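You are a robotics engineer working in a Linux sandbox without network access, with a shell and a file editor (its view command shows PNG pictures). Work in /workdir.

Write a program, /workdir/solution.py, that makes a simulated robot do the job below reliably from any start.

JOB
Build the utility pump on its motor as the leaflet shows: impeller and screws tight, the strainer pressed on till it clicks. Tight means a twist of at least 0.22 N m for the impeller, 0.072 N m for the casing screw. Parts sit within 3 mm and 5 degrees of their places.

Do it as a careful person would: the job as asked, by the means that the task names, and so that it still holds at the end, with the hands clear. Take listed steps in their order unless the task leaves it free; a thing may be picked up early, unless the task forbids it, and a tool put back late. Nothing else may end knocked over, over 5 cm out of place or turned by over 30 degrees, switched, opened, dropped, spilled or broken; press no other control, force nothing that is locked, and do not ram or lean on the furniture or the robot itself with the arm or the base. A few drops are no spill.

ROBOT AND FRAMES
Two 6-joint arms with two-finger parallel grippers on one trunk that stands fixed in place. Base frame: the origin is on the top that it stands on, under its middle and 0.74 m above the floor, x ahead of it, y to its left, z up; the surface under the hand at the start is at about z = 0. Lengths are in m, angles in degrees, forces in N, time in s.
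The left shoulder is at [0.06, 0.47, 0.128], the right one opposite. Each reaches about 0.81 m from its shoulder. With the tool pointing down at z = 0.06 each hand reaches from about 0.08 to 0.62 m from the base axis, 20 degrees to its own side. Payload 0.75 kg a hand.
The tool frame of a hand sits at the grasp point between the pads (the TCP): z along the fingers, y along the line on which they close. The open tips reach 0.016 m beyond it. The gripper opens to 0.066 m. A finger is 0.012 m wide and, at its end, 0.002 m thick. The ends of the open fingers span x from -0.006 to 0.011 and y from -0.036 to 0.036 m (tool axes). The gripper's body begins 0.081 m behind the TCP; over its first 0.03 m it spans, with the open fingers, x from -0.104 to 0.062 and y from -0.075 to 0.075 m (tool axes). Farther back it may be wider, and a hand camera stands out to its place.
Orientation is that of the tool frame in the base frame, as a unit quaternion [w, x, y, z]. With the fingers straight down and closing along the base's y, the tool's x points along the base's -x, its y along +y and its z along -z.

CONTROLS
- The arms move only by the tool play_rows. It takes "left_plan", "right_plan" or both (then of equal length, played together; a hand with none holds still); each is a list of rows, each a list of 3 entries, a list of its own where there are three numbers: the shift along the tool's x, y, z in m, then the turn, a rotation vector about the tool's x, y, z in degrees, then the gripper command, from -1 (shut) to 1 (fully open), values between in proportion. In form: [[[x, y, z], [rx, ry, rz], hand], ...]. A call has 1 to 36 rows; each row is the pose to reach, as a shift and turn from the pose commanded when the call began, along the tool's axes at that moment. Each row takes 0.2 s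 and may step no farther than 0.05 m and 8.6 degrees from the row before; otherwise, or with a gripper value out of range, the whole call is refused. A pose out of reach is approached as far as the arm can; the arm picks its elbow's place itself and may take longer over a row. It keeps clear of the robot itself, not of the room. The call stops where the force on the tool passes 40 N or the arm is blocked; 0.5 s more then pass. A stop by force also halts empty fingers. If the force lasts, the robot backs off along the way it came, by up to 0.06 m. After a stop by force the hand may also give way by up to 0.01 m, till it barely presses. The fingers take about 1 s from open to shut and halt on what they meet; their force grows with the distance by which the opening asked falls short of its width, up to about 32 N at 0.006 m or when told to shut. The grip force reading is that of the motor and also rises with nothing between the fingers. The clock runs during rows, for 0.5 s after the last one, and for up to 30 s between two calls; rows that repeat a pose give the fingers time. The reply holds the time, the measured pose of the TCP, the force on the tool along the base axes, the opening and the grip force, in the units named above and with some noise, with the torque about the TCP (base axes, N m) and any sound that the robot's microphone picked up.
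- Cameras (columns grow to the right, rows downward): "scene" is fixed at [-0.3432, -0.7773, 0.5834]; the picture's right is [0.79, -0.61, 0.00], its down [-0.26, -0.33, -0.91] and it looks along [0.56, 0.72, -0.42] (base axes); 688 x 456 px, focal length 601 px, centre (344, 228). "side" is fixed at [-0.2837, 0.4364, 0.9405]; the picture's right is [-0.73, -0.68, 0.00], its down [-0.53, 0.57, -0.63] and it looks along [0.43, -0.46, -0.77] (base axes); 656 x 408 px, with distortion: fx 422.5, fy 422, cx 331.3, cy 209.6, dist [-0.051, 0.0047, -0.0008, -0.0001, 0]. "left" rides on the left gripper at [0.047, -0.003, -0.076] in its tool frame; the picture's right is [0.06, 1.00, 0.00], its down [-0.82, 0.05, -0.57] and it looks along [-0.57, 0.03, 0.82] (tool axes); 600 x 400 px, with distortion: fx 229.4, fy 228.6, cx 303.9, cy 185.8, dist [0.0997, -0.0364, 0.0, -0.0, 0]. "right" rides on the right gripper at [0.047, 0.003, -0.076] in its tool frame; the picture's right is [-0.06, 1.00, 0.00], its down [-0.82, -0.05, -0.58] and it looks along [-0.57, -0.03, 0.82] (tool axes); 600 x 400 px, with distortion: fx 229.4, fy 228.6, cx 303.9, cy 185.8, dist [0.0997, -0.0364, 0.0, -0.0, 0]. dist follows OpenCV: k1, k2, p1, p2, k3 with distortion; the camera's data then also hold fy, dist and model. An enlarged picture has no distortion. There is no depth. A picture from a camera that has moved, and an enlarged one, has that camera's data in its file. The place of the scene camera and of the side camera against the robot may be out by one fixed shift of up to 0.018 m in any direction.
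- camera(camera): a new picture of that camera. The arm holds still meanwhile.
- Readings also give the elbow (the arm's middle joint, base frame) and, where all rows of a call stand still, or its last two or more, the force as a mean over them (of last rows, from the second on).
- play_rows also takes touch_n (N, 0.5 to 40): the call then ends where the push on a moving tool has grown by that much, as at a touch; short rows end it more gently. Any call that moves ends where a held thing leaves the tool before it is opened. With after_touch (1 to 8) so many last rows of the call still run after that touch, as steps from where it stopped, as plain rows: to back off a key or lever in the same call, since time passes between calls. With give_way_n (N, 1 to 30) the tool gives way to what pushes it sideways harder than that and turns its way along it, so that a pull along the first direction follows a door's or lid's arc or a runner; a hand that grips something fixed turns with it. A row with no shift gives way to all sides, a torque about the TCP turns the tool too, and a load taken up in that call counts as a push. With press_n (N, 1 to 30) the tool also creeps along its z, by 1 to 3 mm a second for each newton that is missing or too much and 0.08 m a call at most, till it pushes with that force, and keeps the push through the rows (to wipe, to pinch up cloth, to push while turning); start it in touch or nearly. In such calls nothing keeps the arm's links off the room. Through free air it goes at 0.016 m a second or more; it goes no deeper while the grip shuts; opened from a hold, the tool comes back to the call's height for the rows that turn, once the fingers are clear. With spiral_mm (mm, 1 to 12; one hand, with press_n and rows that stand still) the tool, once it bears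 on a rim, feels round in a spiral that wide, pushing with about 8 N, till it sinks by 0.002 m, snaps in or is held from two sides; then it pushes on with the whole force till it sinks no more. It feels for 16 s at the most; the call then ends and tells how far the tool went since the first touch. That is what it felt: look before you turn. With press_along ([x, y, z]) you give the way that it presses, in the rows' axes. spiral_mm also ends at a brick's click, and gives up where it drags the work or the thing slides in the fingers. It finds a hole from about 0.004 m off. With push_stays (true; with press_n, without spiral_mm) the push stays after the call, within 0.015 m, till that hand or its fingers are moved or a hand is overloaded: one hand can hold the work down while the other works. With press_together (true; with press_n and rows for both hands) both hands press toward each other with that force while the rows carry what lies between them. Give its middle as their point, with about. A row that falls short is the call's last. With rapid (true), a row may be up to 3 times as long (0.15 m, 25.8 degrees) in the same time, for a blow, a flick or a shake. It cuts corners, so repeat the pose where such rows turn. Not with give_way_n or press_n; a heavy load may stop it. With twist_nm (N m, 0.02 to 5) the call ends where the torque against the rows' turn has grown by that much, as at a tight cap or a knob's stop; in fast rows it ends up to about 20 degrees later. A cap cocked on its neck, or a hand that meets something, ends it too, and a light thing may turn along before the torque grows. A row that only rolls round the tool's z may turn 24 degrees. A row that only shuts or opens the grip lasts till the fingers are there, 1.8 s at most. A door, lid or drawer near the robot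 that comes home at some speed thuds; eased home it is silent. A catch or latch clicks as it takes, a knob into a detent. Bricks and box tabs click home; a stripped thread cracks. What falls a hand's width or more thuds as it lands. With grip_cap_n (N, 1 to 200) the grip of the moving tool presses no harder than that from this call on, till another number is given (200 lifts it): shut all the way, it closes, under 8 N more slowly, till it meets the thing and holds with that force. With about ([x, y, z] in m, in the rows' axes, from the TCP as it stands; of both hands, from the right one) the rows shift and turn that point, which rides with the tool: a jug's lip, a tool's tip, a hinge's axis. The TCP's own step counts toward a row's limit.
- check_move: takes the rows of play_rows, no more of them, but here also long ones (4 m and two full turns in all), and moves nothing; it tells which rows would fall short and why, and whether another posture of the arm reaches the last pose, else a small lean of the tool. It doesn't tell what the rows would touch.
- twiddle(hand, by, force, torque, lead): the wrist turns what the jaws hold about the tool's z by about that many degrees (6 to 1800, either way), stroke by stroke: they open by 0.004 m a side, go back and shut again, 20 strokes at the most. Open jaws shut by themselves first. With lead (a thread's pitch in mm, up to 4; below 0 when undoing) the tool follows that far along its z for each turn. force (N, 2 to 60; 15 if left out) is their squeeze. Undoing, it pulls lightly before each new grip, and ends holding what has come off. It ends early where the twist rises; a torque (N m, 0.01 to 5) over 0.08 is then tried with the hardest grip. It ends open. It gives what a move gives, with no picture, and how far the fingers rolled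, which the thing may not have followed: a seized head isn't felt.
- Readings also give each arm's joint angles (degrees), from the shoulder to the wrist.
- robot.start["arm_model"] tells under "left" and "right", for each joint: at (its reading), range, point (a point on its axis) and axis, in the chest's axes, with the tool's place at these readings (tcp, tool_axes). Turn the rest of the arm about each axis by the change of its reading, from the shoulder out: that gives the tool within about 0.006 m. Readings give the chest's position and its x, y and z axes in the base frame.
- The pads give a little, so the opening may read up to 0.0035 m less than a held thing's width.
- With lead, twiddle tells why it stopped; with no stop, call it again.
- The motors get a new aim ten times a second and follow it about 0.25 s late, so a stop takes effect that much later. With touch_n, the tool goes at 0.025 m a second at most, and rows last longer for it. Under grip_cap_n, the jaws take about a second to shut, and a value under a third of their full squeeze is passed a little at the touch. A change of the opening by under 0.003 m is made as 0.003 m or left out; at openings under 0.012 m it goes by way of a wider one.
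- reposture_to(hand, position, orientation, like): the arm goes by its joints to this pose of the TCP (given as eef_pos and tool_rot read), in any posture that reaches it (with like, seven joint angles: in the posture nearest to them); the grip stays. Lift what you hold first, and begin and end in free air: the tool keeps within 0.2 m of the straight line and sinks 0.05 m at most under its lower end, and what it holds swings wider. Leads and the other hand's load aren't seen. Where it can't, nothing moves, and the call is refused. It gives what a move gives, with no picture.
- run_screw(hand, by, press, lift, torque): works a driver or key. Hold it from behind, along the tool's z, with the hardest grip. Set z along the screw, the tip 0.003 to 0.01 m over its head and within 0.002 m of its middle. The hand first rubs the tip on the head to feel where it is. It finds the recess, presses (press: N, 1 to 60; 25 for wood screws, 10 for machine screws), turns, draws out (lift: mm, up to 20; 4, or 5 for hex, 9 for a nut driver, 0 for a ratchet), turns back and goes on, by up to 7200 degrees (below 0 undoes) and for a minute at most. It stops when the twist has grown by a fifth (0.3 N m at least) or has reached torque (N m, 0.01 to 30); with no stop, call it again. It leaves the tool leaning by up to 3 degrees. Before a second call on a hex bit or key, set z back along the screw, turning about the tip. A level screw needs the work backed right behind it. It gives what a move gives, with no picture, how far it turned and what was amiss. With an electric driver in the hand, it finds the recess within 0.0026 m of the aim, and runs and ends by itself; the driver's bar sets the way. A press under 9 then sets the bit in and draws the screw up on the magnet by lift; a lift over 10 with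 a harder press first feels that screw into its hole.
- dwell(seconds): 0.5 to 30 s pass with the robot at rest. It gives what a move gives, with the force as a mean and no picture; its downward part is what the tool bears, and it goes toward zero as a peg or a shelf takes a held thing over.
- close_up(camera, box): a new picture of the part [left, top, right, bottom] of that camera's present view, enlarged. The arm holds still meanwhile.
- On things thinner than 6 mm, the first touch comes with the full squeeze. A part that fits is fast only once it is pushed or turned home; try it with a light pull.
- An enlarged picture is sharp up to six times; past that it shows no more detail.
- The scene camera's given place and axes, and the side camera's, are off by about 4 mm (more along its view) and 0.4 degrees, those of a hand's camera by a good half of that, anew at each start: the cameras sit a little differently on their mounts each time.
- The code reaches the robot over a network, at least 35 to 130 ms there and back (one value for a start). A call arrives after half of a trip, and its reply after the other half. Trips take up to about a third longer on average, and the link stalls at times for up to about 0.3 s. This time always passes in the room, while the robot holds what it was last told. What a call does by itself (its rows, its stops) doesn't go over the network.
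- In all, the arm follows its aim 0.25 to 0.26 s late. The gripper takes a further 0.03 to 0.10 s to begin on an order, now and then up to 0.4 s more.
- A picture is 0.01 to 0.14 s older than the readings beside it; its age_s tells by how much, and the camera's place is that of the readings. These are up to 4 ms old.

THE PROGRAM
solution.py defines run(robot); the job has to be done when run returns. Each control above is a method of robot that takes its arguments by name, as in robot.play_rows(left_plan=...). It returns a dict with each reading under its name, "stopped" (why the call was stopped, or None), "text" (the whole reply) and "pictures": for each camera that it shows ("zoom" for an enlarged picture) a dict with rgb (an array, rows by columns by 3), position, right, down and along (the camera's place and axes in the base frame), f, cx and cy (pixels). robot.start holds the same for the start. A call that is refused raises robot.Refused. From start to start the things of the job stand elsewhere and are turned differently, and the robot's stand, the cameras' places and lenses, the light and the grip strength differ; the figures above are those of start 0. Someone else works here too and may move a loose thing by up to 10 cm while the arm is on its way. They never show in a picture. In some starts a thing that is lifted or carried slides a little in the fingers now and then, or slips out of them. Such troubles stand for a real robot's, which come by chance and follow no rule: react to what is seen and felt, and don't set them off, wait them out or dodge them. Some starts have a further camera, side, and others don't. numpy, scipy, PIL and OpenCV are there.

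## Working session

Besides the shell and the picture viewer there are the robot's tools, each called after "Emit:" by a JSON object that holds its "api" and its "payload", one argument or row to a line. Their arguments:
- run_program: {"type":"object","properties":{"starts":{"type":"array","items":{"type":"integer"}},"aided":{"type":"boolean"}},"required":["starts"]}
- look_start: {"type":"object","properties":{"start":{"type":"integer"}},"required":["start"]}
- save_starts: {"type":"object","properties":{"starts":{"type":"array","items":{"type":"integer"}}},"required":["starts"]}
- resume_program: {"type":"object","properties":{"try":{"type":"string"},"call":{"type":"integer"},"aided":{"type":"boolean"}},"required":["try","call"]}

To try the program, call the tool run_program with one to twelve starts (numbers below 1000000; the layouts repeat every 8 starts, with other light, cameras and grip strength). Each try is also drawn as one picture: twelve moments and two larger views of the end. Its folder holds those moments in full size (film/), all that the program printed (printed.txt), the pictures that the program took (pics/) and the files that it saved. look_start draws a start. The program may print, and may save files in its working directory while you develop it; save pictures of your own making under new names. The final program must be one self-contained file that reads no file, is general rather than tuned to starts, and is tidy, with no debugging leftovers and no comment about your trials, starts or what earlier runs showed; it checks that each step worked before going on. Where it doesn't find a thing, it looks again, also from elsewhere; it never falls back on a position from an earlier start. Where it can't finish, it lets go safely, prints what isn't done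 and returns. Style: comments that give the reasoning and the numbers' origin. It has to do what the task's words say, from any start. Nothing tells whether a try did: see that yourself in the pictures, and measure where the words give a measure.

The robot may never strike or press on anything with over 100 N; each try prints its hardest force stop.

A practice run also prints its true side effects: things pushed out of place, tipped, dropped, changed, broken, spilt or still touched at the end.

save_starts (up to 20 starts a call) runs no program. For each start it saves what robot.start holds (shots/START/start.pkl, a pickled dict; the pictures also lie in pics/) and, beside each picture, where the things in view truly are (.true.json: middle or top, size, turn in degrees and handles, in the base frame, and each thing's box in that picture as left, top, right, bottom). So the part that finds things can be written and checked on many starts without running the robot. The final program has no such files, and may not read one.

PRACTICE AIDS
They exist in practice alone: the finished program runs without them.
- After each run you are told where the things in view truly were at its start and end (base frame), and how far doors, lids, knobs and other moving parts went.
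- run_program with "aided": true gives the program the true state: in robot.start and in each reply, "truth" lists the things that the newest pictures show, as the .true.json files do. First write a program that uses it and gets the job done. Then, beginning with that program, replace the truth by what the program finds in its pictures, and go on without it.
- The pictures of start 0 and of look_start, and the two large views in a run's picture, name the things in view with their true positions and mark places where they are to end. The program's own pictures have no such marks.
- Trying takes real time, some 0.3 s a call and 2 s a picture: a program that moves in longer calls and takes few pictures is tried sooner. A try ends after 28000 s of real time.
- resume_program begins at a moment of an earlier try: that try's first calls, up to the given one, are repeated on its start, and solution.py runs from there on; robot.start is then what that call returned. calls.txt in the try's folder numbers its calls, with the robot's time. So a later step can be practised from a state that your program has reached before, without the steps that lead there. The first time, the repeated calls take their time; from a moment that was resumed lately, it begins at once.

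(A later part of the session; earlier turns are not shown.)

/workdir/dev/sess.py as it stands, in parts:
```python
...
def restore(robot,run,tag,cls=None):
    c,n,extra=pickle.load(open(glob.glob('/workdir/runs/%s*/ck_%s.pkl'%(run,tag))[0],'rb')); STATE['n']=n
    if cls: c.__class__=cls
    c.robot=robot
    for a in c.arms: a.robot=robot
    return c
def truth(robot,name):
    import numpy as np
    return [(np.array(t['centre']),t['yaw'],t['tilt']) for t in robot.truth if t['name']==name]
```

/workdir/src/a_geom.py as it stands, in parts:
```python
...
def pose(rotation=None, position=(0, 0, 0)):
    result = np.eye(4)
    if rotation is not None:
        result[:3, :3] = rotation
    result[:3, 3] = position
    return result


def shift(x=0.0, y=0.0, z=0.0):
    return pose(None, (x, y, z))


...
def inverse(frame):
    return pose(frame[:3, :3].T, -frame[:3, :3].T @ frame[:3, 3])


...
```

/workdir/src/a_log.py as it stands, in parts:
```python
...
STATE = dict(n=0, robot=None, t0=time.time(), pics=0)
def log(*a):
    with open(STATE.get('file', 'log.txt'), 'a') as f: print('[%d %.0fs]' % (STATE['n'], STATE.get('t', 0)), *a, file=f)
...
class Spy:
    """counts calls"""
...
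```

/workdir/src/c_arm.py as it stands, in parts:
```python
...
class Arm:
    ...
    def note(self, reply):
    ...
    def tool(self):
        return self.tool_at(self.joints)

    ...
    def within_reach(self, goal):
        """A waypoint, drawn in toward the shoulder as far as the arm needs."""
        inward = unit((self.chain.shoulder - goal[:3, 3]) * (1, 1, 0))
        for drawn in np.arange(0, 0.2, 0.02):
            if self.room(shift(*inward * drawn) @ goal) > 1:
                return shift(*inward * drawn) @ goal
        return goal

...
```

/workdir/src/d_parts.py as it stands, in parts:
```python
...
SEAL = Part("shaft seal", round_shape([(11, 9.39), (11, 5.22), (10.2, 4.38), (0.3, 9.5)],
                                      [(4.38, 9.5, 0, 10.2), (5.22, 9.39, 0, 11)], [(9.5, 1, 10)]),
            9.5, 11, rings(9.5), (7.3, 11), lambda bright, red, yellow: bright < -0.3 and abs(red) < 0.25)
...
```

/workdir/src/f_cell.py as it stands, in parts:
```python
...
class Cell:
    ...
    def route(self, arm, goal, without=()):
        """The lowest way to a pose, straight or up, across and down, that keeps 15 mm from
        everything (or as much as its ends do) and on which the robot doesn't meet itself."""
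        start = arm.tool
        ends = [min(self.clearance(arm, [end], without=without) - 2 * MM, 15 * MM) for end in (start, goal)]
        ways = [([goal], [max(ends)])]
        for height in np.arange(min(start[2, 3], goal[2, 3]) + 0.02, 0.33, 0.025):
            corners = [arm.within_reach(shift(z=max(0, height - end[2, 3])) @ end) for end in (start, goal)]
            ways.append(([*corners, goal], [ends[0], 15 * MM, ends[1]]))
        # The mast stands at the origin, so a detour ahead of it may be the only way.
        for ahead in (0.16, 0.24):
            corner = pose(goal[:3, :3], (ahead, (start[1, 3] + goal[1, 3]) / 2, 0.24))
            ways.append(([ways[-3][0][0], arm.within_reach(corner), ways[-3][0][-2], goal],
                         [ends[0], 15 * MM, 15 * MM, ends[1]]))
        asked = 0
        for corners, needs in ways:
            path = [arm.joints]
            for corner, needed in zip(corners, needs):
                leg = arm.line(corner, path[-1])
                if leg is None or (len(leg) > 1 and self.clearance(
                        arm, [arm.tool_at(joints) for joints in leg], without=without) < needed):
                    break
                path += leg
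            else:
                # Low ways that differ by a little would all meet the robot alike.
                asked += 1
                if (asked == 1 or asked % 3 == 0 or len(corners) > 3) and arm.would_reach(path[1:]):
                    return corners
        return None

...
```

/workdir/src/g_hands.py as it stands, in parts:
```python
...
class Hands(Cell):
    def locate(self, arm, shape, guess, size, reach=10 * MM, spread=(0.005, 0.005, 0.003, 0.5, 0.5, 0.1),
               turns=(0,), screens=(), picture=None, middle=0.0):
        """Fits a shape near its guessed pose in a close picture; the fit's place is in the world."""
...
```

```bash
cd /workdir; cat src/b_vision.py src/d_parts.py src/e_find.py
```

```text
from a_geom import *  # BUILD-DROP
from a_log import log, remarks, keep_picture, show  # BUILD-DROP


# ---------------------------------------------------------------------------------------
# Seeing: the outline of a part of known shape is laid over the edges in a picture.
# Edges, unlike colours, stay where they are when the light changes.
# ---------------------------------------------------------------------------------------

class Shape:
    """What a part looks like, in mm in its own frame (z up its axis).

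    tubes   (x, y, inner radius, outer radius, bottom, top): solids that hide edges
    boxes   (x0, x1, y0, y1, z0, z1): likewise
    circles (x, y, z, radius) and lines (from, to): edges that show
    sides   (x, y, radius, bottom, top): round walls, whose outline moves with the eye
    """

    def __init__(self, tubes=(), boxes=(), circles=(), lines=(), sides=()):
        self.tubes = np.reshape(tubes, (-1, 6)) * MM
        self.boxes = np.reshape(boxes, (-1, 3, 2)) * MM
        self.circles = np.reshape(circles, (-1, 4)) * MM
        self.lines = np.reshape(lines, (-1, 2, 3)) * MM
        self.sides = np.reshape(sides, (-1, 5)) * MM

    def __add__(self, other):
        both = Shape()
        for name, rows in vars(self).items():
            setattr(both, name, np.concatenate([rows, getattr(other, name)]))
        return both

    def hides(self, points, eye):
        """Which points are hidden from the eye. Solids shrink by 0.15 mm, or each would
        hide its own edges."""
        slack = 0.15 * MM
        ray = eye - points
        ray[np.abs(ray) < 1e-9] = 1e-9
        hidden = np.zeros(len(points), bool)
        flat = np.sum(ray[:, :2] ** 2, 1)
        for x, y, inner, outer, bottom, top in self.tubes:
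            ends = (np.array([[bottom + slack], [top - slack]]) - points[:, 2]) / ray[:, 2]
            first, last = np.maximum(ends.min(0), 0), np.minimum(ends.max(0), 1)
            start = points[:, :2] - (x, y)
            nearest = np.clip(-np.sum(start * ray[:, :2], 1) / flat, first, last)
            out = [np.hypot(*(start + t[:, None] * ray[:, :2]).T) for t in (first, last, nearest)]
            hidden |= ((first < last) & (out[2] < outer - slack)
                       & (np.maximum(out[0], out[1]) > inner + slack))
        for box in self.boxes:
            ends = ((box + (slack, -slack))[None] - points[:, :, None]) / ray[:, :, None]
            hidden |= np.maximum(ends.min(2).max(1), 0) < np.minimum(ends.max(2).min(1), 1)
        return hidden

    def edges(self, eye, spacing):
        """Points on the edges that the eye sees, with their directions and edge numbers."""
        points, ways = [], []
        for x, y, z, radius in self.circles:
            angle = np.linspace(0, 2 * np.pi, max(12, int(2 * np.pi * radius / spacing)), False)
            cos, sin = np.cos(angle), np.sin(angle)
            points.append(np.c_[x + radius * cos, y + radius * sin, z + 0 * cos])
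            ways.append(np.c_[-sin, cos, 0 * cos])
        lines = list(self.lines)
        for x, y, radius, bottom, top in self.sides:
            toward = eye[:2] - (x, y)
            half = np.degrees(np.arccos(min(1, radius / max(np.linalg.norm(toward), 1e-9))))
            for side in (-half, half):
                foot = polar(radius, bearing(toward) + side) + (x, y, 0)
                lines.append((foot + bottom * UP, foot + top * UP))
        for start, end in lines:
            count = max(1, int(np.linalg.norm(end - start) / spacing))
            points.append(start + np.outer((np.arange(count) + 0.5) / count, end - start))
            ways.append(np.tile(unit(end - start), (count, 1)))
        numbers = np.concatenate([np.full(len(p), i) for i, p in enumerate(points)])
        points, ways = np.concatenate(points), np.concatenate(ways)
        seen = ~self.hides(points, eye)
        return points[seen], ways[seen], numbers[seen]


class Picture:
    """An undistorted picture. `frame` is the camera's pose (x right, y down, z ahead)."""

    def __init__(self, data):
        self.rgb = np.asarray(data["rgb"])
        self.f, self.centre = data["f"], np.array([data["cx"], data["cy"]]) - 0.5
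        axes = np.column_stack([data["right"], data["down"], data["along"]])
        self.frame = pose(Rotation.from_matrix(axes).as_matrix(), data["position"])
        self.size = np.array(self.rgb.shape[1::-1])
        self.masked = np.zeros(self.rgb.shape[:2], np.uint8)
        # On a log scale an edge between two blacks counts like one between two whites.
        self.tone = np.log(self.rgb.astype(np.float32) + 20)
        self._slopes = {}

    def pixel(self, points):
        """Where points given in the camera's frame show."""
        return self.centre + self.f * points[..., :2] / np.maximum(points[..., 2:], 1e-6)

    def ray(self, pixels):
        flat = (np.asarray(pixels, float) - self.centre) / self.f
        return np.concatenate([flat, np.ones_like(flat[..., :1])], -1)

    def shows(self, pixels, border=3):
        inside = np.all((pixels > border) & (pixels < self.size - 1 - border), -1)
        column, row = np.clip(np.rint(pixels), 0, self.size - 1).astype(int).T
        return inside & (self.masked[row, column] == 0)

    def slopes(self, blur):
        """The tone's gradients along columns and rows, and the level that grain gives them."""
        if blur not in self._slopes:
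            soft = cv2.GaussianBlur(self.tone, (0, 0), blur)
            along = [cv2.Scharr(soft, -1, *way, scale=1 / 32) for way in ((1, 0), (0, 1))]
            power = np.mean(along[0][::3, ::3] ** 2 + along[1][::3, ::3] ** 2, -1)
            grain = np.sqrt(np.median(np.append(power[self.masked[::3, ::3] == 0], 0)))
            self._slopes[blur] = (*along, float(grain) + 0.001 / blur)
        return self._slopes[blur]

    def edge_field(self, blur):
        """Per pixel, an edge's direction as a doubled angle, of length 1 where it is clear."""
        dx, dy, grain = self.slopes(blur)
        xx, yy, xy = np.mean(dx * dx, -1), np.mean(dy * dy, -1), np.mean(dx * dy, -1)
        field = np.dstack([xx - yy, 2 * xy]) / (xx + yy + (3 * grain) ** 2)[..., None]
        field[self.masked > 0] = 0
        return field

    def overhead(self, scale, low, high):
        """The bench between two corners as the same eye would see it looking straight down."""
        eye = self.frame[:3, 3]
        columns, rows = ((np.array(high) - low) / scale).astype(int)
        axes = np.diag([1.0, -1.0, -1.0])
        f, cx, cy = eye[2] / scale, (eye[0] - low[0]) / scale, (high[1] - eye[1]) / scale
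        own = np.array([[self.f, 0, self.centre[0]], [0, self.f, self.centre[1]], [0, 0, 1]])
        back = own @ self.frame[:3, :3].T @ axes @ np.array([[1, 0, 0.5 - cx], [0, 1, 0.5 - cy], [0, 0, f]])
        flags = cv2.INTER_LINEAR | cv2.WARP_INVERSE_MAP
        rgb = cv2.warpPerspective(self.rgb, back, (columns, rows), flags=flags, borderMode=cv2.BORDER_REPLICATE)
        result = Picture(dict(rgb=rgb, f=f, cx=cx, cy=cy, position=eye, right=axes[0], down=axes[1], along=axes[2]))
        result.masked = cv2.warpPerspective(self.masked, back, (columns, rows), flags=flags, borderValue=1)
        result.masked[np.tensordot(back[2, :2], np.indices((rows, columns))[::-1], 1) + back[2, 2] <= 0] = 1
        return result

    def colour(self, place, points):
        """The median log colour at points of a frame (given in the camera's), or None."""
        pixels = self.pixel(carry(place, points))
        columns, rows = np.rint(pixels[self.shows(pixels)]).astype(int).T
        return np.median(self.tone[rows, columns], 0) if len(rows) > len(points) / 4 else None

    def outline(self, shape, place, step, screens=(), anywhere=False):
        """The edges of a shape at `place` (in the camera's frame), `step` pixels apart, but
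        for those behind screens, which are (shape, place) pairs."""
        distance = max(np.linalg.norm(place[:3, 3]), 0.08)
        points, ways, numbers = shape.edges(inverse(place)[:3, 3], step * distance / self.f)
        here = carry(place, points)
        pixels = self.pixel(here)
        along = self.pixel(here + 1e-5 * ways @ place[:3, :3].T) - pixels
        keep = (here[:, 2] > 0.02) & (anywhere | self.shows(pixels)) & (np.linalg.norm(along, axis=1) > 1e-9)
        for screen, at in screens:
            keep &= ~screen.hides(carry(inverse(at), here), inverse(at)[:3, 3])
        normals = unit(along[keep])[:, ::-1] * (1, -1)
        return points[keep], pixels[keep], normals, numbers[keep]

    def across(self, pixels, normals, reach, blur):
        """For each outline point, how far along its normal the likeliest edge lies, and
        how clear that is (0 to 1)."""
        dx, dy, grain = self.slopes(blur)
        steps = np.arange(-np.ceil(reach) - 1, np.ceil(reach) + 1.1, 0.5, dtype=np.float32)
        grid = (pixels[:, None] + steps[:, None] * normals[:, None]).astype(np.float32)
        gx, gy = (cv2.remap(d, grid[..., 0], grid[..., 1], cv2.INTER_CUBIC) for d in (dx, dy))
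        nx, ny = normals[:, 0, None, None], normals[:, 1, None, None]
        power = np.mean((gx * nx + gy * ny) ** 2, -1)
        skew = np.mean((gx * ny - gy * nx) ** 2, -1)
        clear = (power / (power + 6 * skew + (3 * grain) ** 2))[:, 1:-1]
        before, at, after = (np.sqrt(power[:, i:len(steps) - 2 + i]) for i in range(3))
        merit = ((at >= before) & (at > after)) * clear * at ** 0.3
        best = np.argmax(merit * np.exp(-(steps[1:-1] / reach) ** 2), 1)
        pick = np.arange(len(pixels)), best
        bend = np.maximum(2 * at[pick] - before[pick] - after[pick], 1e-9)
        offsets = steps[1:-1][best] + np.clip(0.25 * (after[pick] - before[pick]) / bend, -0.5, 0.5)
        return offsets, clear[pick] * (merit[pick] > 0)


class Fit:
    """A shape's place, the share of its outline that lies on edges, and how many points."""

    def __init__(self, place, score, count, weight=None):
        self.place, self.score, self.count, self.weight = place, score, count, weight


def fit(picture, shape, place, spread, reaches=(6, 4, 3, 2, 1.5, 1.5), screens=(), expected=None):
    """Draws a shape's outline onto the nearest edges by Gauss-Newton steps.

    spread: how far the shape may be from the expected place, along and about its own axes
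    (m, degrees); it holds what the picture leaves open, such as a ring's turn.
    """
    expected = place if expected is None else expected
    stiffness = np.diag(1 / np.r_[spread[:3], np.radians(spread[3:])] ** 2)
    score, count, weight = 0.0, 0, stiffness
    for reach in reaches:
        points, pixels, normals, _ = picture.outline(shape, place, 3, screens)
        count = len(points)
        if count < 8:
            return Fit(place, 0.0, count, stiffness)
        offsets, clear = picture.across(pixels, normals, reach, 1.0 if reach < 5 else 1.6)
        targets = np.sum(pixels * normals, 1) + offsets
        for _ in range(3):
            here = carry(place, points)
            misses = targets - np.sum(picture.pixel(here) * normals, 1)
            push = np.c_[normals, -np.sum(normals * here[:, :2], 1) / here[:, 2]]
            push = push * (picture.f / here[:, 2:]) @ place[:3, :3]
            rows = np.c_[push, np.cross(points, push)]
            # Neighbouring points err together, so each counts as good to 1.5 px only.
            trust = clear * np.maximum(0, 1 - (misses / reach) ** 2) ** 2 / max(1.5, reach / 2) ** 2
            weight = rows.T @ (rows * trust[:, None]) + stiffness
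            pull = rows.T @ (trust * misses) + stiffness @ gap(place, expected)
            place = nudge(place, np.linalg.solve(weight, pull))
        score = float(np.mean(clear * np.exp(-(misses / 1.0) ** 2)))
    return Fit(place, score, count, weight)


def slide_search(picture, shape, guesses, reach, screens=(), keep=4, blur=1.6):
    """Slides the outline of each guessed place over the picture by up to `reach` (m). Gives
    the best matches as (share of the outline on edges, the guess, the ray to its origin)."""
    depth = np.linalg.norm(guesses[0][:3, 3])
    span = int(min(reach * picture.f / depth, picture.size.max()) / 2) + 1
    field = cv2.GaussianBlur(picture.edge_field(blur), (0, 0), 1.2)[::2, ::2]
    height, width = field.shape[:2]
    found = []
    for place in guesses:
        _, pixels, normals, _ = picture.outline(shape, place, 3, screens, anywhere=reach > 1)
        if len(pixels) < 8:
            continue
        cells = np.rint(pixels / 2).astype(int)
        low, size = cells.min(0), np.ptp(cells, axis=0) + 1
        stencil = np.zeros((*size[::-1], 2), np.float32)
        np.add.at(stencil, tuple((cells - low).T[::-1]),
                  np.c_[normals[:, 0] ** 2 - normals[:, 1] ** 2, 2 * normals.prod(1)])
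        padded = np.pad(field, ((size[1], size[1]), (size[0], size[0]), (0, 0)))
        first = np.maximum(low - span, -size) if reach < 1 else -size
        last = np.minimum(low + span, (width, height)) if reach < 1 else np.array([width, height])
        window = padded[first[1] + size[1]:last[1] + 2 * size[1], first[0] + size[0]:last[0] + 2 * size[0]]
        match = cv2.matchTemplate(window, stencil, cv2.TM_CCORR) / (len(pixels) + 10)
        for _ in range(2 if len(guesses) > 1 else keep):
            _, value, _, at = cv2.minMaxLoc(match)
            found.append((value, place, picture.ray(picture.pixel(place[:3, 3]) + 2 * (at + first - low))))
            cv2.circle(match, at, 3 if reach < 1 else int(size.min() / 3) + 2, -1.0, -1)
    found.sort(key=lambda entry: -entry[0])
    return found[:keep]


def spot(picture, shape, guess, reach, spread, turns=(0,), scales=(1,), screens=(), level=True):
    """The best fit of a shape within `reach` of a guessed place (all in the camera's frame).

    The guess is tried at several turns about its axis and distances from the eye. With
    `level`, a match that lies to one side stays at the height of the guess.
    """
    guesses = [pose(guess[:3, :3], guess[:3, 3] * scale) @ turn_z(turn) for turn in turns for scale in scales]
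    best = Fit(guess, 0.0, 0)
    for _, place, ray in slide_search(picture, shape, guesses, reach, screens, 5, 2.0):
        axis = place[:3, 2] if level else unit(place[:3, 3])
        moved = pose(place[:3, :3], ray * (place[:3, 3] @ axis) / (ray @ axis))
        tried = fit(picture, shape, moved, spread, (10, 7, 5, 3, 2, 1.5, 1.5), screens)
        best = tried if tried.score * min(tried.count, 40) > best.score * min(best.count, 40) else best
    return best
from c_arm import *  # BUILD-DROP


# ---------------------------------------------------------------------------------------
# The parts, in mm. Their sizes were measured by fitting these shapes to close pictures
# taken from several sides. Each frame has its origin in the middle of the part's foot.
# ---------------------------------------------------------------------------------------

def round_shape(circles, tubes=(), sides=()):
    """A shape about one axis, from (z, radius), (inner, outer, bottom, top) and (radius, bottom, top)."""
    return Shape(tubes=[(0, 0, *row) for row in tubes], circles=[(0, 0, *row) for row in circles],
                 sides=[(0, 0, *row) for row in sides])


def block_shape(length, width, top):
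    corners = [(length / 2 * a, width / 2 * b) for a, b in ((1, 1), (-1, 1), (-1, -1), (1, -1))]
    rims = [((*corners[i - 1], z), (*corners[i], z)) for i in range(4) for z in (0, top)]
    return Shape(boxes=[(-length / 2, length / 2, -width / 2, width / 2, 0, top)],
                 lines=rims + [((*corner, 0), (*corner, top)) for corner in corners])


# The motor's origin is on top of its flange, with x toward the back ear. The ears aren't
# evenly spaced, so the casing fits in one way only.
FLANGE_HEIGHT = 100 * MM
EARS = [polar(60, degrees)[:2] for degrees in (0, 125, -125)]
SHAFT_TOP = 27.5 * MM
MOTOR_EARS = Shape(tubes=[(*ear, 0, 7.1, -14, 0) for ear in EARS] + [(0, 0, 0, 54.5, -14.2, 0)],
                   circles=[(*ear, z, r) for ear in EARS for z, r in ((-0.1, 7.1), (-0.6, 2.7))],
                   sides=[(*ear, 7.1, -14, 0) for ear in EARS])
MOTOR = MOTOR_EARS + round_shape(
    [(0, 54.45), (-14.2, 54.45), (8.95, 39.35), (8.95, 41.4), (27.5, 3), (1.9, 15.35), (1.9, 12.05)],
    [(39.35, 43.5, 0, 6), (39.35, 41.4, 0, 8.95), (0, 4, 0, 27.5), (12.05, 15.35, 0, 1.9)],
    [(4, 1, 20), (54.45, -14.2, 0)])


class Part:
    """A loose part. `outline` is what shows from straight above, at height `top`. `face`
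    is a ring (radius, z) on the part whose colour, against the bench's, `tint` must accept."""

    def __init__(self, name, shape, radius, top, outline, face, tint, rests=0.0, turns=(0,), bulk=None, height=None):
        self.name, self.shape, self.outline, self.tint, self.turns = name, shape, outline, tint, turns
        self.radius, self.top, self.rests = radius * MM, top * MM, rests * MM
        self.bulk, self.height = (bulk or radius) * MM, (height or top) * MM
        self.face = np.array([polar(face[0], degrees, face[1]) for degrees in range(0, 360, 10)]) * MM
        self.around = np.array([polar(radius * 1.2 + 12, degrees, -rests) for degrees in range(0, 360, 10)]) * MM

    def contrast(self, picture, place):
        """How much brighter, redder and yellower than the bench it is, in log units."""
        own, bench = picture.colour(place, self.face), picture.colour(place, self.around)
        if own is None or bench is None:
            return None
        red, green, blue = own - bench
        return green, red - green, green - blue

    def looks_right(self, picture, place):
        contrast = self.contrast(picture, place)
        return contrast is not None and self.tint(*contrast)


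def rings(*radii):
    return round_shape([(0, radius) for radius in radii])


SEAT = Part("seal seat", round_shape([(10, 10.83), (10, 5.33), (9.2, 4.5), (0.3, 11)],
                                     [(4.5, 11, 0, 9.2), (5.33, 10.83, 0, 10)], [(11, 1, 9)]),
            11, 10, rings(11, 5), (8, 10), lambda bright, red, yellow: bright > 0.1 and abs(red) < 0.2)
SEAL = Part("shaft seal", round_shape([(11, 9.39), (11, 5.22), (10.2, 4.38), (0.3, 9.5)],
                                      [(4.38, 9.5, 0, 10.2), (5.22, 9.39, 0, 11)], [(9.5, 1, 10)]),
            9.5, 11, rings(9.5), (7.3, 11), lambda bright, red, yellow: bright < -0.3 and abs(red) < 0.25)
IMPELLER = Part("impeller", round_shape([(0, 27.5), (1.9, 27.5), (11.5, 7.35), (11.5, 4.2)],
                                        [(0, 27.5, 0, 1.9), (4.2, 7.35, 0, 12)]),
                27.5, 7, rings(27.5), (17, 6), lambda bright, red, yellow: yellow > 0.05 and red < 0.25, height=12)
GASKET = Part("gasket", round_shape([(z, r) for z in (0, 3.6) for r in (43.4, 49)], [(43.4, 49, 0, 3.6)]),
              49, 3, rings(43.4, 49), (46.2, 3), lambda bright, red, yellow: red > 0.3, rests=14)
CASING_EARS = Shape(tubes=[(*ear, 0, 7.4, 0, 35.2) for ear in EARS] + [(0, 0, 0, 50, 0, 35.6)],
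                    circles=[(*ear, z, r) for ear in EARS for z, r in ((35.2, 7.4), (35.2, 2.84), (0, 7.4))],
                    sides=[(*ear, 7.4, 0, 35.2) for ear in EARS])
OUTLET = Shape(tubes=[(*polar(r, -55)[:2], 0, 14, 6, 33) for r in (52, 62, 72)])
CASING = Part("casing", CASING_EARS + OUTLET + round_shape(
    [(35.3, 50), (0, 50), (49.5, 13.9), (49.5, 18.8), (35.7, 18.8)], [(13.9, 18.8, 35.6, 49.5)],
    [(50, 0, 35.6), (18.8, 35.6, 49.5)]),
    50, 35.6, rings(50), (35, 35.6), lambda bright, red, yellow: bright < -0.3 and abs(red) < 0.25,
    bulk=80, height=50)
STRAINER = Part("strainer", round_shape([(0, 26), (24, 25.1), (22.5, 26), (7, 26)],
                                        [(0, 26, 0, 22.5), (0, 25.1, 0, 24)], [(26, 0, 22.5)]),
                26, 24, rings(25.5), (15, 24), lambda bright, red, yellow: abs(red) < 0.15 and abs(yellow) < 0.15)
SCREW_LENGTH = 49 * MM
SCREW = round_shape([(45, 4.5), (48, 4.5), (49, 3.4), (0.3, 2.4)], [(0, 2.5, 0, 45), (0, 4.5, 45, 48), (0, 3.4, 48, 49)],
                    [(2.5, 1, 45), (4.5, 45, 48)])
HOLDER_HOLES = [shift(x * MM, 0, 4 * MM) for x in (-40, 0, 40)]
HOLDER = Part("screw holder", block_shape(125, 40, 24) + Shape(circles=[(x, 0, 24, 3) for x in (-40, 0, 40)]),
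              62, 24, block_shape(125, 40, 0.01), (14, 24), lambda bright, red, yellow: abs(red) < 0.2,
              turns=range(0, 180, 5))
DRIVER = Part("driver", round_shape([(96, 17)]), 17, 96, rings(17), (8, 100),
              lambda bright, red, yellow: yellow > 0.45, bulk=32, height=106)
MOTOR_TOP = Part("motor", MOTOR, 54.5, 4, rings(54.5, 40.4), (28, 0), lambda *_: True, rests=100)
from d_parts import *  # BUILD-DROP


# ---------------------------------------------------------------------------------------
# Finding things on the bench
# ---------------------------------------------------------------------------------------

BENCH_LOW, BENCH_HIGH = (-0.22, -0.62), (0.56, 0.62)  # a little more than the arms reach


def candidates(overhead, part, keep=3):
    """Where a picture, turned to look straight down, has the part's outline and colour."""
    eye, height = overhead.frame[:3, 3], part.rests + part.top
    guesses = [inverse(overhead.frame) @ shift(*eye[:2], height) @ turn_z(turn) for turn in part.turns]
    found = []
    for value, guess, ray in slide_search(overhead, part.outline, guesses, np.inf, keep=12):
        place = pose(guess[:3, :3], ray * (eye[2] - height)) @ shift(z=-part.top)
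        if value > 0.12 and part.looks_right(overhead, place):
            place = overhead.frame @ place
            if all(np.linalg.norm(place[:3, 3] - other[:3, 3]) > part.radius for _, other in found):
                found.append((value, place))
    return found[:keep]
```

```bash
cd /workdir; cat dev/sess.py dev/kept.py dev/ss.py dev/sheet.py dev/dbg.py; ls runs; ls start0/pics
```

```text
import sys; sys.path[:0]=['/workdir/src','/workdir/dev']
import pickle,os,glob,importlib,copyreg
from a_log import *
import d_parts
def _part(n): return getattr(d_parts,n)
def _red(p): return _part,([k for k,v in vars(d_parts).items() if v is p][0],)
copyreg.pickle(d_parts.Part,_red)
def save(c,tag,**extra):
    r=c.robot; c.robot=None
    for a in c.arms: a.robot=None
    pickle.dump((c,STATE['n'],extra),open('ck_%s.pkl'%tag,'wb')); log('CHECKPOINT',tag,'call',STATE['n']); print('checkpoint',tag,'call',STATE['n'])
    c.robot=r
    for a in c.arms: a.robot=r
def restore(robot,run,tag,cls=None):
    c,n,extra=pickle.load(open(glob.glob('/workdir/runs/%s*/ck_%s.pkl'%(run,tag))[0],'rb')); STATE['n']=n
    if cls: c.__class__=cls
    c.robot=robot
    for a in c.arms: a.robot=robot
    return c
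def truth(robot,name):
    import numpy as np
    return [(np.array(t['centre']),t['yaw'],t['tilt']) for t in robot.truth if t['name']==name]
from dbg import *
from f_cell import *
def load(path):
    d=pickle.load(open(path,'rb')); rgb=cv2.imdecode(d['png'],1); F=d['frame']
    p=Picture(dict(rgb=rgb,f=d['f'],cx=d['centre'][0]+.5,cy=d['centre'][1]+.5,position=F[:3,3],right=F[:3,0],down=F[:3,1],along=F[:3,2]))
    p.masked=np.unpackbits(d['masked'])[:rgb.shape[0]*rgb.shape[1]].reshape(rgb.shape[:2]); p.joints=d['joints']; p.d=d; p.number=int(path[-8:-4]); return p
def kp(run,n): return load(glob.glob('/workdir/runs/%s*/kept/%04d.pkl'%(run,n))[0])
class FakeRobot:
    def __init__(s,n): s.start=pickle.load(open('/workdir/shots/%d/start.pkl'%n,'rb'))
import sys,glob,cv2; sys.path[:0]=['/workdir/dev']
from sheet import sheet
# ss.py run first last [cols] [scale]
run=glob.glob('/workdir/runs/%s*'%sys.argv[1])[0]; a,b=int(sys.argv[2]),int(sys.argv[3])
fs=[f for f in sorted(glob.glob(run+'/seen/*.jpg')) if a<=int(f.split('/')[-1][:4])<=b]
cols=int(sys.argv[4]) if len(sys.argv)>4 else 3; sc=float(sys.argv[5]) if len(sys.argv)>5 else 1
print(len(fs)); sheet([cv2.imread(f)[...,::-1] for f in fs[:24]],'/workdir/v/a.png',cols,sc)
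import numpy as np, cv2
def sheet(ims,path,cols=4,scale=1.0,labels=None):
    h=max(i.shape[0] for i in ims); w=max(i.shape[1] for i in ims)
    rows=(len(ims)+cols-1)//cols
    W=np.zeros((h*rows,w*cols,3),np.uint8)
    for k,im in enumerate(ims):
        im=np.ascontiguousarray(im).copy()
        if im.ndim==2: im=np.dstack([im]*3)
        if labels: cv2.putText(im,str(labels[k]),(5,int(18/scale)),0,0.6/scale,(255,0,255),2)
        W[(k//cols)*h:(k//cols)*h+im.shape[0],(k%cols)*w:(k%cols)*w+im.shape[1]]=im
    if scale!=1: W=cv2.resize(W,None,fx=scale,fy=scale,interpolation=cv2.INTER_AREA)
    cv2.imwrite(path,W[...,::-1])
import sys; sys.path[:0]=['/workdir/src','/workdir/dev']
import numpy as np, cv2, pickle, json, glob, time
from sheet import sheet
np.set_printoptions(precision=2,suppress=True,linewidth=200)
def draw(pic,items,scale=1,gamma=0.7,flip=False):
    im=(255*(pic.rgb/255.)**gamma).astype(np.uint8)
    im[pic.masked>0]=im[pic.masked>0]//2+np.array([0,0,60],np.uint8)
    if scale!=1: im=cv2.resize(im,None,fx=scale,fy=scale,interpolation=cv2.INTER_CUBIC)
    im=np.ascontiguousarray(im)
    for it in items:
        shape,place=it[:2]; screens=it[2] if len(it)>2 else ()
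        pts,px,n,num=pic.outline(shape,place,5,screens)
        if not len(px): continue
        off,cl=pic.across(px,n,2,1.0)
        for p,o,c in zip(px,off,cl):
            col=(0,255,0) if abs(o)<1 and c>0.4 else (255,0,0)
            u,v=np.rint((p+0.5)*scale-0.5).astype(int)
            im[max(v-(scale>1),0):v+1,max(u-(scale>1),0):u+1]=col
            if scale==1: im[v:v+2,u:u+2]=col
    return im[::-1,::-1] if flip else im
def load_pic(path):
    d=json.load(open(path.replace('.png','.json'))); d['rgb']=cv2.imread(path)[...,::-1].copy(); return d
002_start1
003_start7
004_start7
005_start7
006_start7
007_start7
008_start7
009_start7
010_start15
011_start15
012_start16
012_start17
012_start18
012_start19
012_start20
012_start21
012_start22
012_start23
014_start15
000_left.json
000_left.png
000_right.json
000_right.png
000_scene.json
000_scene.png
000_side.json
000_side.png
```

View /workdir/start0/pics/000_scene.png

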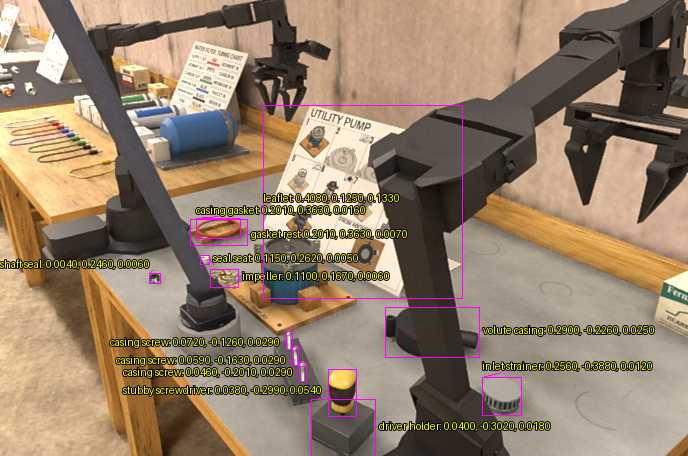

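```bash
cd /workdir; python3 - <<'E'
import re
s=open('src/f_cell.py').read()
old=s[s.index("        ways = [([goal], [max(ends)])]"):s.index("        asked = 0")]
new='''
        def lifted(end, height):
            return arm.within_reach(shift(z=max(0, height - end[2, 3])) @ end)

        ways = [([goal], [max(ends)])]
        for height in np.arange(min(start[2, 3], goal[2, 3]) + 0.02, 0.33, 0.025):
            ways.append(([lifted(start, height), lifted(goal, height), goal], [ends[0], 15 * MM, ends[1]]))
        # The mast stands at the origin, so a detour ahead of it may be the only way.
        for ahead in (0.16, 0.24):
            corner = arm.within_reach(pose(goal[:3, :3], (ahead, (start[1, 3] + goal[1, 3]) / 2, 0.24)))
            ways.append(([lifted(start, 0.24), corner, lifted(goal, 0.24), goal],
                         [ends[0], 15 * MM, 15 * MM, ends[1]]))
'''
s=s.replace(old,new)
open('src/f_cell.py','w').write(s)
E
python3 -c "import sys; sys.path[:0]=['src']; import g_hands"
```

```text
(no output)
```

Emit:
{"api": "run_program", "payload": {
  "starts": [15],
  "aided": true
}}

```text
start 15: the program ran to its end; ended at 128 s after 124 calls; force stops 0; side effects: none; picture: runs/015_start15/film.png
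truly, at the start (base frame, m): seal seat middle [0.036, 0.229, 0.005], turned -107.0 degrees; shaft seal middle [-0.038, 0.166, 0.006], turned -94.0 degrees; casing gasket middle [0.231, 0.377, 0.016], turned -128.0 degrees; volute casing middle [0.281, -0.207, 0.025], turned -89.0 degrees; impeller middle [0.257, 0.225, 0.006], turned -76.0 degrees; casing screw middle [0.017, -0.115, 0.029], turned -76.0 degrees; casing screw middle [0.037, -0.193, 0.029], turned -76.0 degrees; inlet strainer middle [0.228, -0.396, 0.012], turned -61.0 degrees; leaflet middle [0.476, 0.14, 0.133], turned -79.0 degrees; gasket rest middle [0.231, 0.377, 0.007], turned -128.0 degrees; stubby screwdriver middle [0.05, -0.284, 0.054], turned 83.0 degrees; driver holder middle [0.052, -0.287, 0.018], turned -87.0 degrees
truly, at the end (base frame, m): seal seat middle [0.018, 0.164, 0.005], turned -110.0 degrees; shaft seal middle [0.175, 0.03, 0.131], turned -62.0 degrees; casing gasket middle [0.231, 0.377, 0.016], turned -128.0 degrees; volute casing middle [0.281, -0.207, 0.025], turned -89.0 degrees; impeller middle [0.257, 0.225, 0.006], turned -76.0 degrees; casing screw middle [0.017, -0.115, 0.029], turned -76.0 degrees; casing screw middle [0.027, -0.154, 0.029], turned -76.0 degrees; casing screw middle [0.037, -0.193, 0.029], turned -76.0 degrees; inlet strainer middle [0.228, -0.396, 0.012], turned -61.0 degrees; stubby screwdriver middle [0.05, -0.284, 0.054], turned 83.0 degrees; screw holder middle [0.027, -0.154, 0.012], turned -76.0 degrees; driver holder middle [0.052, -0.287, 0.018], turned -87.0 degrees; leaflet middle [0.476, 0.14, 0.133], turned -79.0 degrees; gasket rest middle [0.231, 0.377, 0.007], turned -128.0 degrees
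checkpoint cal call 54
checkpoint seals call 124
```

```bash
cd /workdir; grep -v calibration runs/015_start15/log.txt | cut -c1-170; python3 dev/ss.py 015 55 130 4 0.6
```

```text
[29 24s] left errors [ 0.01 -0.6  -0.49 -0.04  0.49  0.01  0.01 -0.21 -0.49 -0.09  2.53  6.06 -2.16  0.55  1.3  -0.04 -0.22 -0.18] motor [169.76  30.58 100.     0.9 ]
[52 49s] right errors [ 0.2  -0.81 -1.06 -0.06 -0.07  0.04  0.15 -0.21  0.45  1.2   0.71 -0.71 -1.47  0.76 -5.42 -0.28 -0.24 -0.13] motor [167.16  30.8  100.     0.51]
[54 52s] CHECKPOINT cal call 54
[57 55s]   locate 0.04 321 [ 8.26 21.15  1.79] [ 0.01 -0.03 -0.  ]
[57 55s] [ 50.08 246.81   1.79]
[58 57s]   land [ 4.03 -1.69  2.26] 1.11 [0. 0. 0. 0. 0. 0.]
[59 59s]   land [ 0.54 -0.89 -0.35] 0.48 [ 0.1   0.32  0.25  1.41 -0.23 -0.89]
[60 59s]   locate 0.06 528 [ 0.89  9.21 -4.34] [-0.    0.02  0.  ]
[60 59s] [ 53.62 255.36  -2.56]
[62 61s] at grasp [-9.57 -2.01 -0.36] [ 0.4 -0.9  4.6]
[63 62s] shut 0.0 25.7 [-9.13 -1.61  0.11] [2.17 0.69 6.86]
[65 64s]   locate 0.04 324 [-3.27 -4.77  1.38] [-0.85  2.03 -0.  ]
[65 64s] held [ 7.83 -3.08 17.7 ] [ 0.    0.04 -1.  ]
[69 69s]   land [-1.54 -1.31 -1.23] 1.41 [ 0.1   0.32  0.25  1.41 -0.23 -0.89]
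[70 71s]   land [ 0.55 -0.51 -1.63] 0.45 [ 0.35 -0.01  0.5   0.37 -0.29  0.43]
[71 73s]   land [ 0.19  0.81 -6.04] 0.55 [ 0.32 -0.5   0.94  0.56 -0.64  0.39]
[72 75s]   land [-0.26 -0.54  0.47] 0.12 [ 0.28 -0.83  0.27  0.76 -0.05  0.01]
[74 75s]   locate 0.07 445 [1.2  4.53 0.71] [-0.34  0.02  0.  ]
[74 75s] part over motor [ 0.07  5.09 32.51]
[75 76s] sink [-0.52 -0.06 30.05] [  3.7 -11.7   2.7]
[76 77s] sink [-0.86  0.09 27.55] [  3.3 -12.2   2.8]
[77 78s] sink [-0.56 -0.72 27.17] [ 3.2 -9.1  1.7]
[78 79s] sink [-0.87 -0.04 25.67] [ 2.4 -6.   4.1]
[79 80s] sink [-0.8   0.01 25.61] [ 3.8 -8.3  7.8]
[80 81s] sink [-0.82  0.09 25.7 ] [ 2.9 -6.5  9.7]
[81 82s] sink [-0.7   0.11 25.73] [ 2.5 -6.  12.7]
[82 83s] sink [-0.66  0.03 25.66] [ 1.  -3.8 14.3]
[83 84s] sink [-0.66  0.02 25.68] [ 2.2 -2.  16.1]
[84 84s]   locate 0.08 290 [-1.51  2.66 -3.2 ] [ 0.28  0.92 -0.  ]
[88 88s]   locate 0.24 466 [-0.95  2.94  3.1 ] [ 0.19  0.29 -0.  ]
[88 88s] placed [-0.95  2.94  3.1 ] [(array([0.02, 0.16, 0.01]), -110.0, 0)]
[91 91s]   locate 0.61 416 [-7.71 -0.53 -1.46] [-0.14  0.04 -0.  ]
[91 91s] [-45.73 166.01  -1.46]
[92 93s]   land [ 1.09 -1.7   5.25] 0.88 [ 0.28 -0.83  0.27  0.76 -0.05  0.01]
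[93 95s]   land [ 1.16 -0.35 -1.1 ] 0.29 [ 0.37  0.08  0.28  1.16 -0.16 -0.04]
[94 97s]   land [-0.54  0.44  0.72] 0.33 [ 0.56 -0.03  0.17  1.21  0.1  -0.17]
[95 97s]   locate 0.61 539 [-0.01  0.41  0.7 ] [0.81 0.06 0.  ]
[95 97s] [-45.71 166.42  -0.76]
[97 99s] at grasp [-0.8  -0.61  0.74] [ 0.2 -2.6  4.1]
[98 100s] shut 0.0182 32.8 [ 0.48 -0.85  2.11] [1.16 0.96 2.32]
[100 102s]   locate 0.65 446 [-0.62  0.13 -0.28] [ 2.28 -0.38 -0.  ]
[100 102s] held [ 1.83  0.31 17.31] [-0.04  0.   -1.  ]
[104 108s]   land [-4.29 -1.66  2.36] 0.78 [ 0.56 -0.03  0.17  1.21  0.1  -0.17]
[105 109s]   land [ 0.24  0.92 -2.88] 0.29 [ 0.28 -0.09  0.71  0.57 -0.37  0.1 ]
[106 111s]   land [-0.15 -1.16  1.81] 0.22 [ 0.33 -0.04  0.08  0.6   0.16  0.42]
[107 113s]   land [-0.88  0.18  0.75] 0.45 [ 0.19 -0.11  0.53  0.77 -0.1   0.3 ]
[108 115s]   land [ 0.59  0.78 -2.36] 0.36 [ 0.23 -0.14  0.67  0.55 -0.32  0.25]
[109 116s]   land [-0.29 -0.33  1.03] 0.15 [ 0.22 -0.23  0.34  0.78 -0.09  0.  ]
[111 116s]   locate 0.65 458 [ 0.06  0.1  -0.25] [-0.1   0.01  0.  ]
[111 116s] part over motor [-1.01  0.83 32.11]
[112 118s] sink [-0.19 -0.28 30.57] [ 2.  -4.5  3.6]
[113 119s] sink [-0.47  0.61 27.67] [-0.3  0.1  1.5]
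[114 120s] sink [-0.38 -0.5  27.03] [ 2.3 -3.2  4.2]
[115 121s] sink [-0.13 -0.76 25.59] [ 3.4 -7.3  7. ]
[116 122s] sink [ 0.03 -0.9  25.38] [ 2.9 -6.6 11.6]
[117 123s] sink [ 0.06 -0.97 25.34] [ 2.5 -5.5 12.5]
[118 124s] sink [ 0.19 -1.   25.23] [ 2.5 -4.7 14.6]
[119 125s] sink [ 0.42 -1.08 25.09] [ 2.4 -2.7 16.8]
[120 125s]   locate 0.71 316 [-0.21  0.63 -0.39] [-0.02 -0.16 -0.  ]
[124 128s]   locate 0.58 477 [-0.46 -0.52 14.12] [ 0.87  0.19 -0.  ]
[124 128s] placed [-0.46 -0.52 24.12] [(array([0.17, 0.03, 0.13]), -62.0, 1)]
[124 128s] CHECKPOINT seals call 124
18
```

View /workdir/v/a.png

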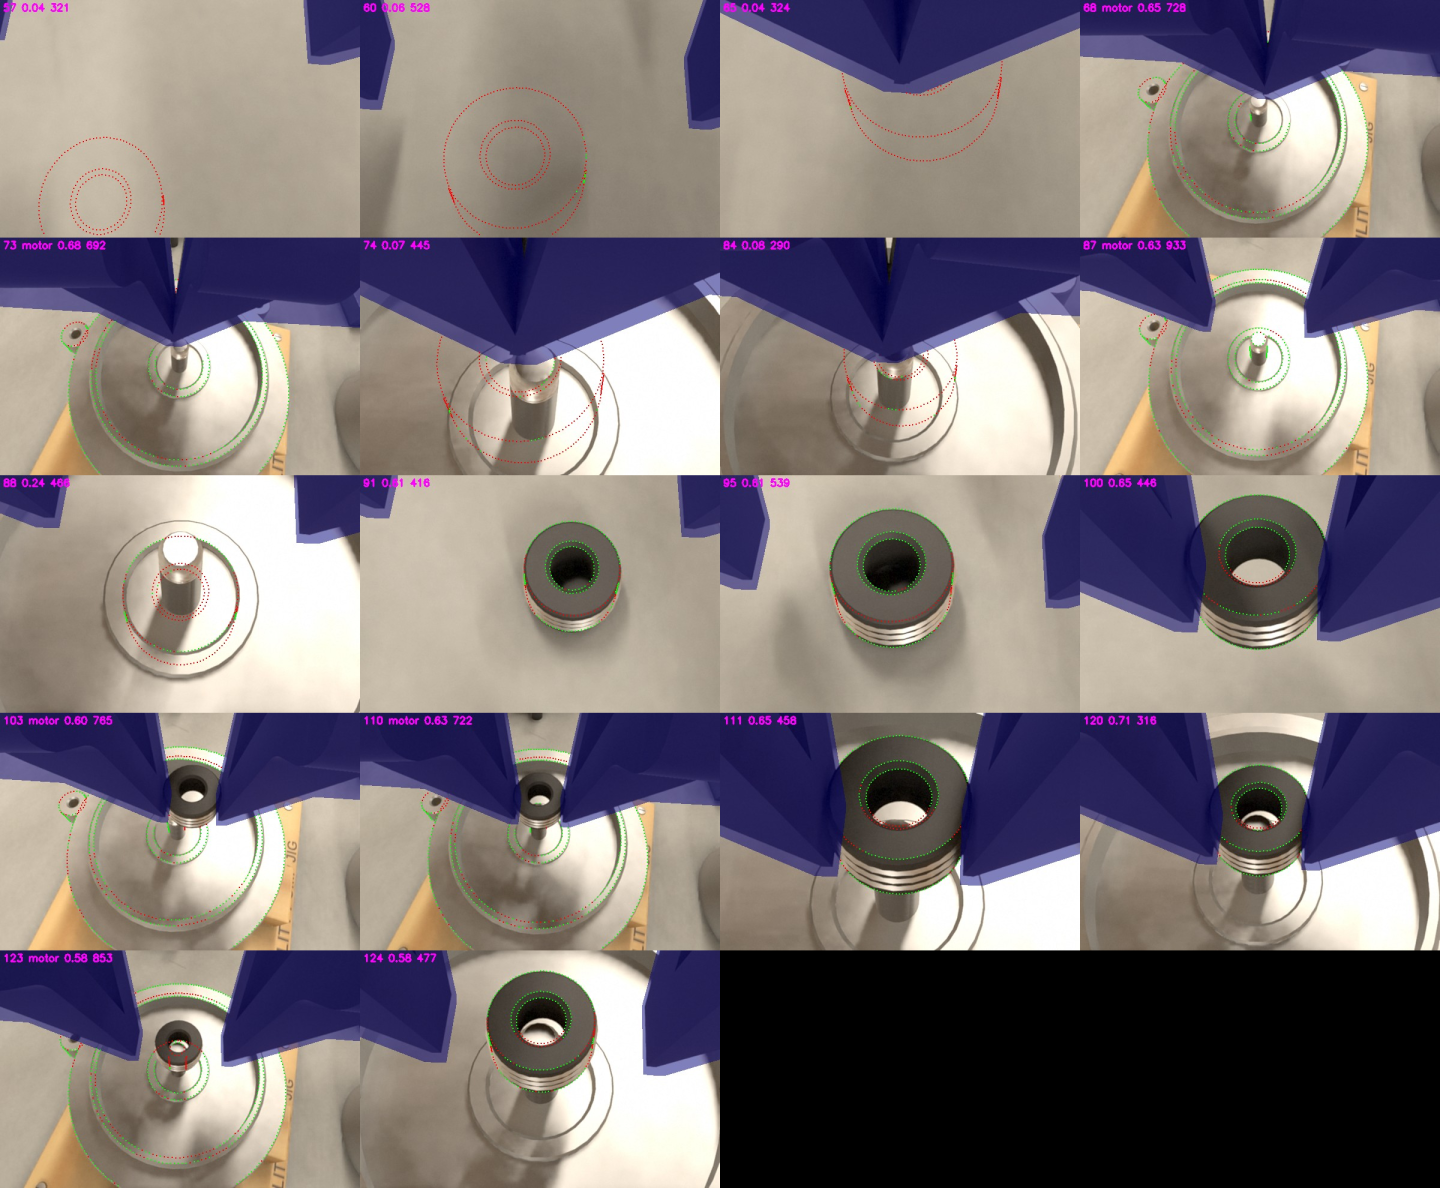

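```bash
cd /workdir; cat > solution.py <<'E'
import sys; sys.path[:0]=['/workdir/src','/workdir/dev']
from g_hands import *
from sess import *
def run(robot):
    robot=Spy(robot); c=restore(robot,'015','seals'); STATE['n']=120
    a=c.arms[0]; a.note(robot.start); a.aim=a.joints.copy(); a.grip=-1; c.built=[]
    held=shift(0.00183,0.00031,0.01731)@pose(np.diag([-1.,1,-1]))
    def st(tag): log(tag,(inverse(c.motor)@a.tool@held)[:3,3]*1000,a.force,a.torque,a.opening,truth(robot,'shaft seal'))
    st('begin')
    still=[[[0,0,0],[0,0,0],-1]]
    for kw,n in ((dict(press_n=8),10),(dict(press_n=12,spiral_mm=3),3),(dict(press_n=25),15)):
        r=robot.play_rows(left_plan=still*n,**kw); a.note(r); st(kw)
        c.locate(a,SEAL.shape,a.tool@held,0.05,0.004,(0.002,0.001,0.002,2,2,.1))
    log(r['text'])
E
```

```text
(no output)
```

Emit:
{"api": "resume_program", "payload": {
  "try": "015_start15",
  "call": 120,
  "aided": true
}}

```text
start 15: the program ran to its end; ended at 149 s after 6 calls; force stops 0; side effects: up seal is still touched; up seal does not stay where it was left; picture: runs/016_start15/film.png
truly, at the start (base frame, m): seal seat middle [0.036, 0.229, 0.005], turned -107.0 degrees; shaft seal middle [-0.038, 0.166, 0.006], turned -94.0 degrees; casing gasket middle [0.231, 0.377, 0.016], turned -128.0 degrees; volute casing middle [0.281, -0.207, 0.025], turned -89.0 degrees; impeller middle [0.257, 0.225, 0.006], turned -76.0 degrees; casing screw middle [0.017, -0.115, 0.029], turned -76.0 degrees; casing screw middle [0.037, -0.193, 0.029], turned -76.0 degrees; inlet strainer middle [0.228, -0.396, 0.012], turned -61.0 degrees; leaflet middle [0.476, 0.14, 0.133], turned -79.0 degrees; gasket rest middle [0.231, 0.377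, 0.007], turned -128.0 degrees; stubby screwdriver middle [0.05, -0.284, 0.054], turned 83.0 degrees; driver holder middle [0.052, -0.287, 0.018], turned -87.0 degrees
truly, at the end (base frame, m): seal seat middle [0.018, 0.164, 0.005], turned -110.0 degrees; shaft seal middle [0.176, 0.03, 0.117], turned -62.0 degrees; casing gasket middle [0.231, 0.377, 0.016], turned -128.0 degrees; volute casing middle [0.281, -0.207, 0.025], turned -89.0 degrees; impeller middle [0.257, 0.225, 0.006], turned -76.0 degrees; casing screw middle [0.017, -0.115, 0.029], turned -76.0 degrees; casing screw middle [0.027, -0.154, 0.029], turned -76.0 degrees; casing screw middle [0.037, -0.193, 0.029], turned -76.0 degrees; inlet strainer middle [0.228, -0.396, 0.012], turned -61.0 degrees; stubby screwdriver middle [0.05, -0.284, 0.054], turned 83.0 degrees; screw holder middle [0.027, -0.154, 0.012], turned -76.0 degrees; driver holder middle [0.052, -0.287, 0.018], turned -87.0 degrees; leaflet middle [0.476, 0.14, 0.133], turned -79.0 degrees; gasket rest middle [0.231, 0.377, 0.007], turned -128.0 degrees
```

```bash
cd /workdir; grep -v calibration runs/016_start15/log.txt | cut -c1-330; python3 dev/ss.py 016 55 130 3 0.8
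```

```text
[120 0s] begin [ 0.49 -1.58 24.29] [ 1.4 -2.8 16.7] [ 0.37  0.1  -0.02] 0.0182 [(array([0.17, 0.03, 0.13]), -62.0, 1)]
[121 128s] {'press_n': 8} [ 0.57 -1.8  22.28] [ 1.57 -1.74 11.77] [ 0.24  0.01 -0.04] 0.0182 [(array([0.17, 0.03, 0.13]), -62.0, 1)]
[122 128s]   locate 0.70 312 [-1.15 -0.43 -0.27] [-0.12  2.11 -0.  ]
[123 145s] play_rows ['the left tool went since the first touch: [0.0004, -0.0002, -0.0048]']
[123 145s] {'press_n': 12, 'spiral_mm': 3} [ 0.86 -1.81 17.5 ] [ 0.46  0.81 12.47] [ 0.  -0.1  0. ] 0.0182 [(array([0.18, 0.03, 0.12]), -62.0, 1)]
[124 145s]   locate 0.70 310 [-1.11 -0.41 -0.12] [-0.04  2.08 -0.  ]
[125 149s] {'press_n': 25} [ 1.61 -2.44  9.27] [-2.11  7.25 25.6 ] [0.73 0.07 0.04] 0.0182 [(array([0.18, 0.03, 0.12]), -62.0, 0)]
[126 149s]   locate 0.52 314 [-1.68 -0.47  0.63] [-0.07  2.36 -0.  ]
[126 149s] t: 148.6
left_eef_pos: [0.1721, 0.0208, 0.1243]
left_tool_rot: [0.027, 0.651, 0.758, -0.016]
left_ft_force: [-3.2, 11.5, 28.5]
left_mean force: [-2.11, 7.25, 25.6]
left_torque: [0.73, 0.07, 0.04]
left_grip_width: 0.0182
left_gripper_force: 32.9
left_joint angles: [76.1, 19.9, 0.0, 82.9, -0.3, 73.8, -5.1]
left_elbow: [0.0979, 0.317, 0.3902]
right_eef_pos: [0.2271, -0.3, 0.2519]
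right_tool_rot: [0.013, -0.375, 0.927, -0.012]
right_ft_force: [-0.6, 0.4, 1.1]
right_mean force: [0.12, 0.28, 0.03]
right_torque: [0.02, 0.04, -0.04]
right_grip_width: 0.0661
right_gripper_force: 0.1
right_joint angles: [47.0, -23.2, 0.0, 108.5, -1.8, 93.9, 2.7]
right_elbow: [0.0171, -0.516, 0.427]
left joints allow a turn about the tool's z of: [170.0, -180.0]
chest position: [-0.0, 0.0001, 0.1279]
chest axes: [[1.0, 0.0, 0.0002], [0.0, 1.0, 0.0], [-0.0002, 0.0, 1.0]]
3
```

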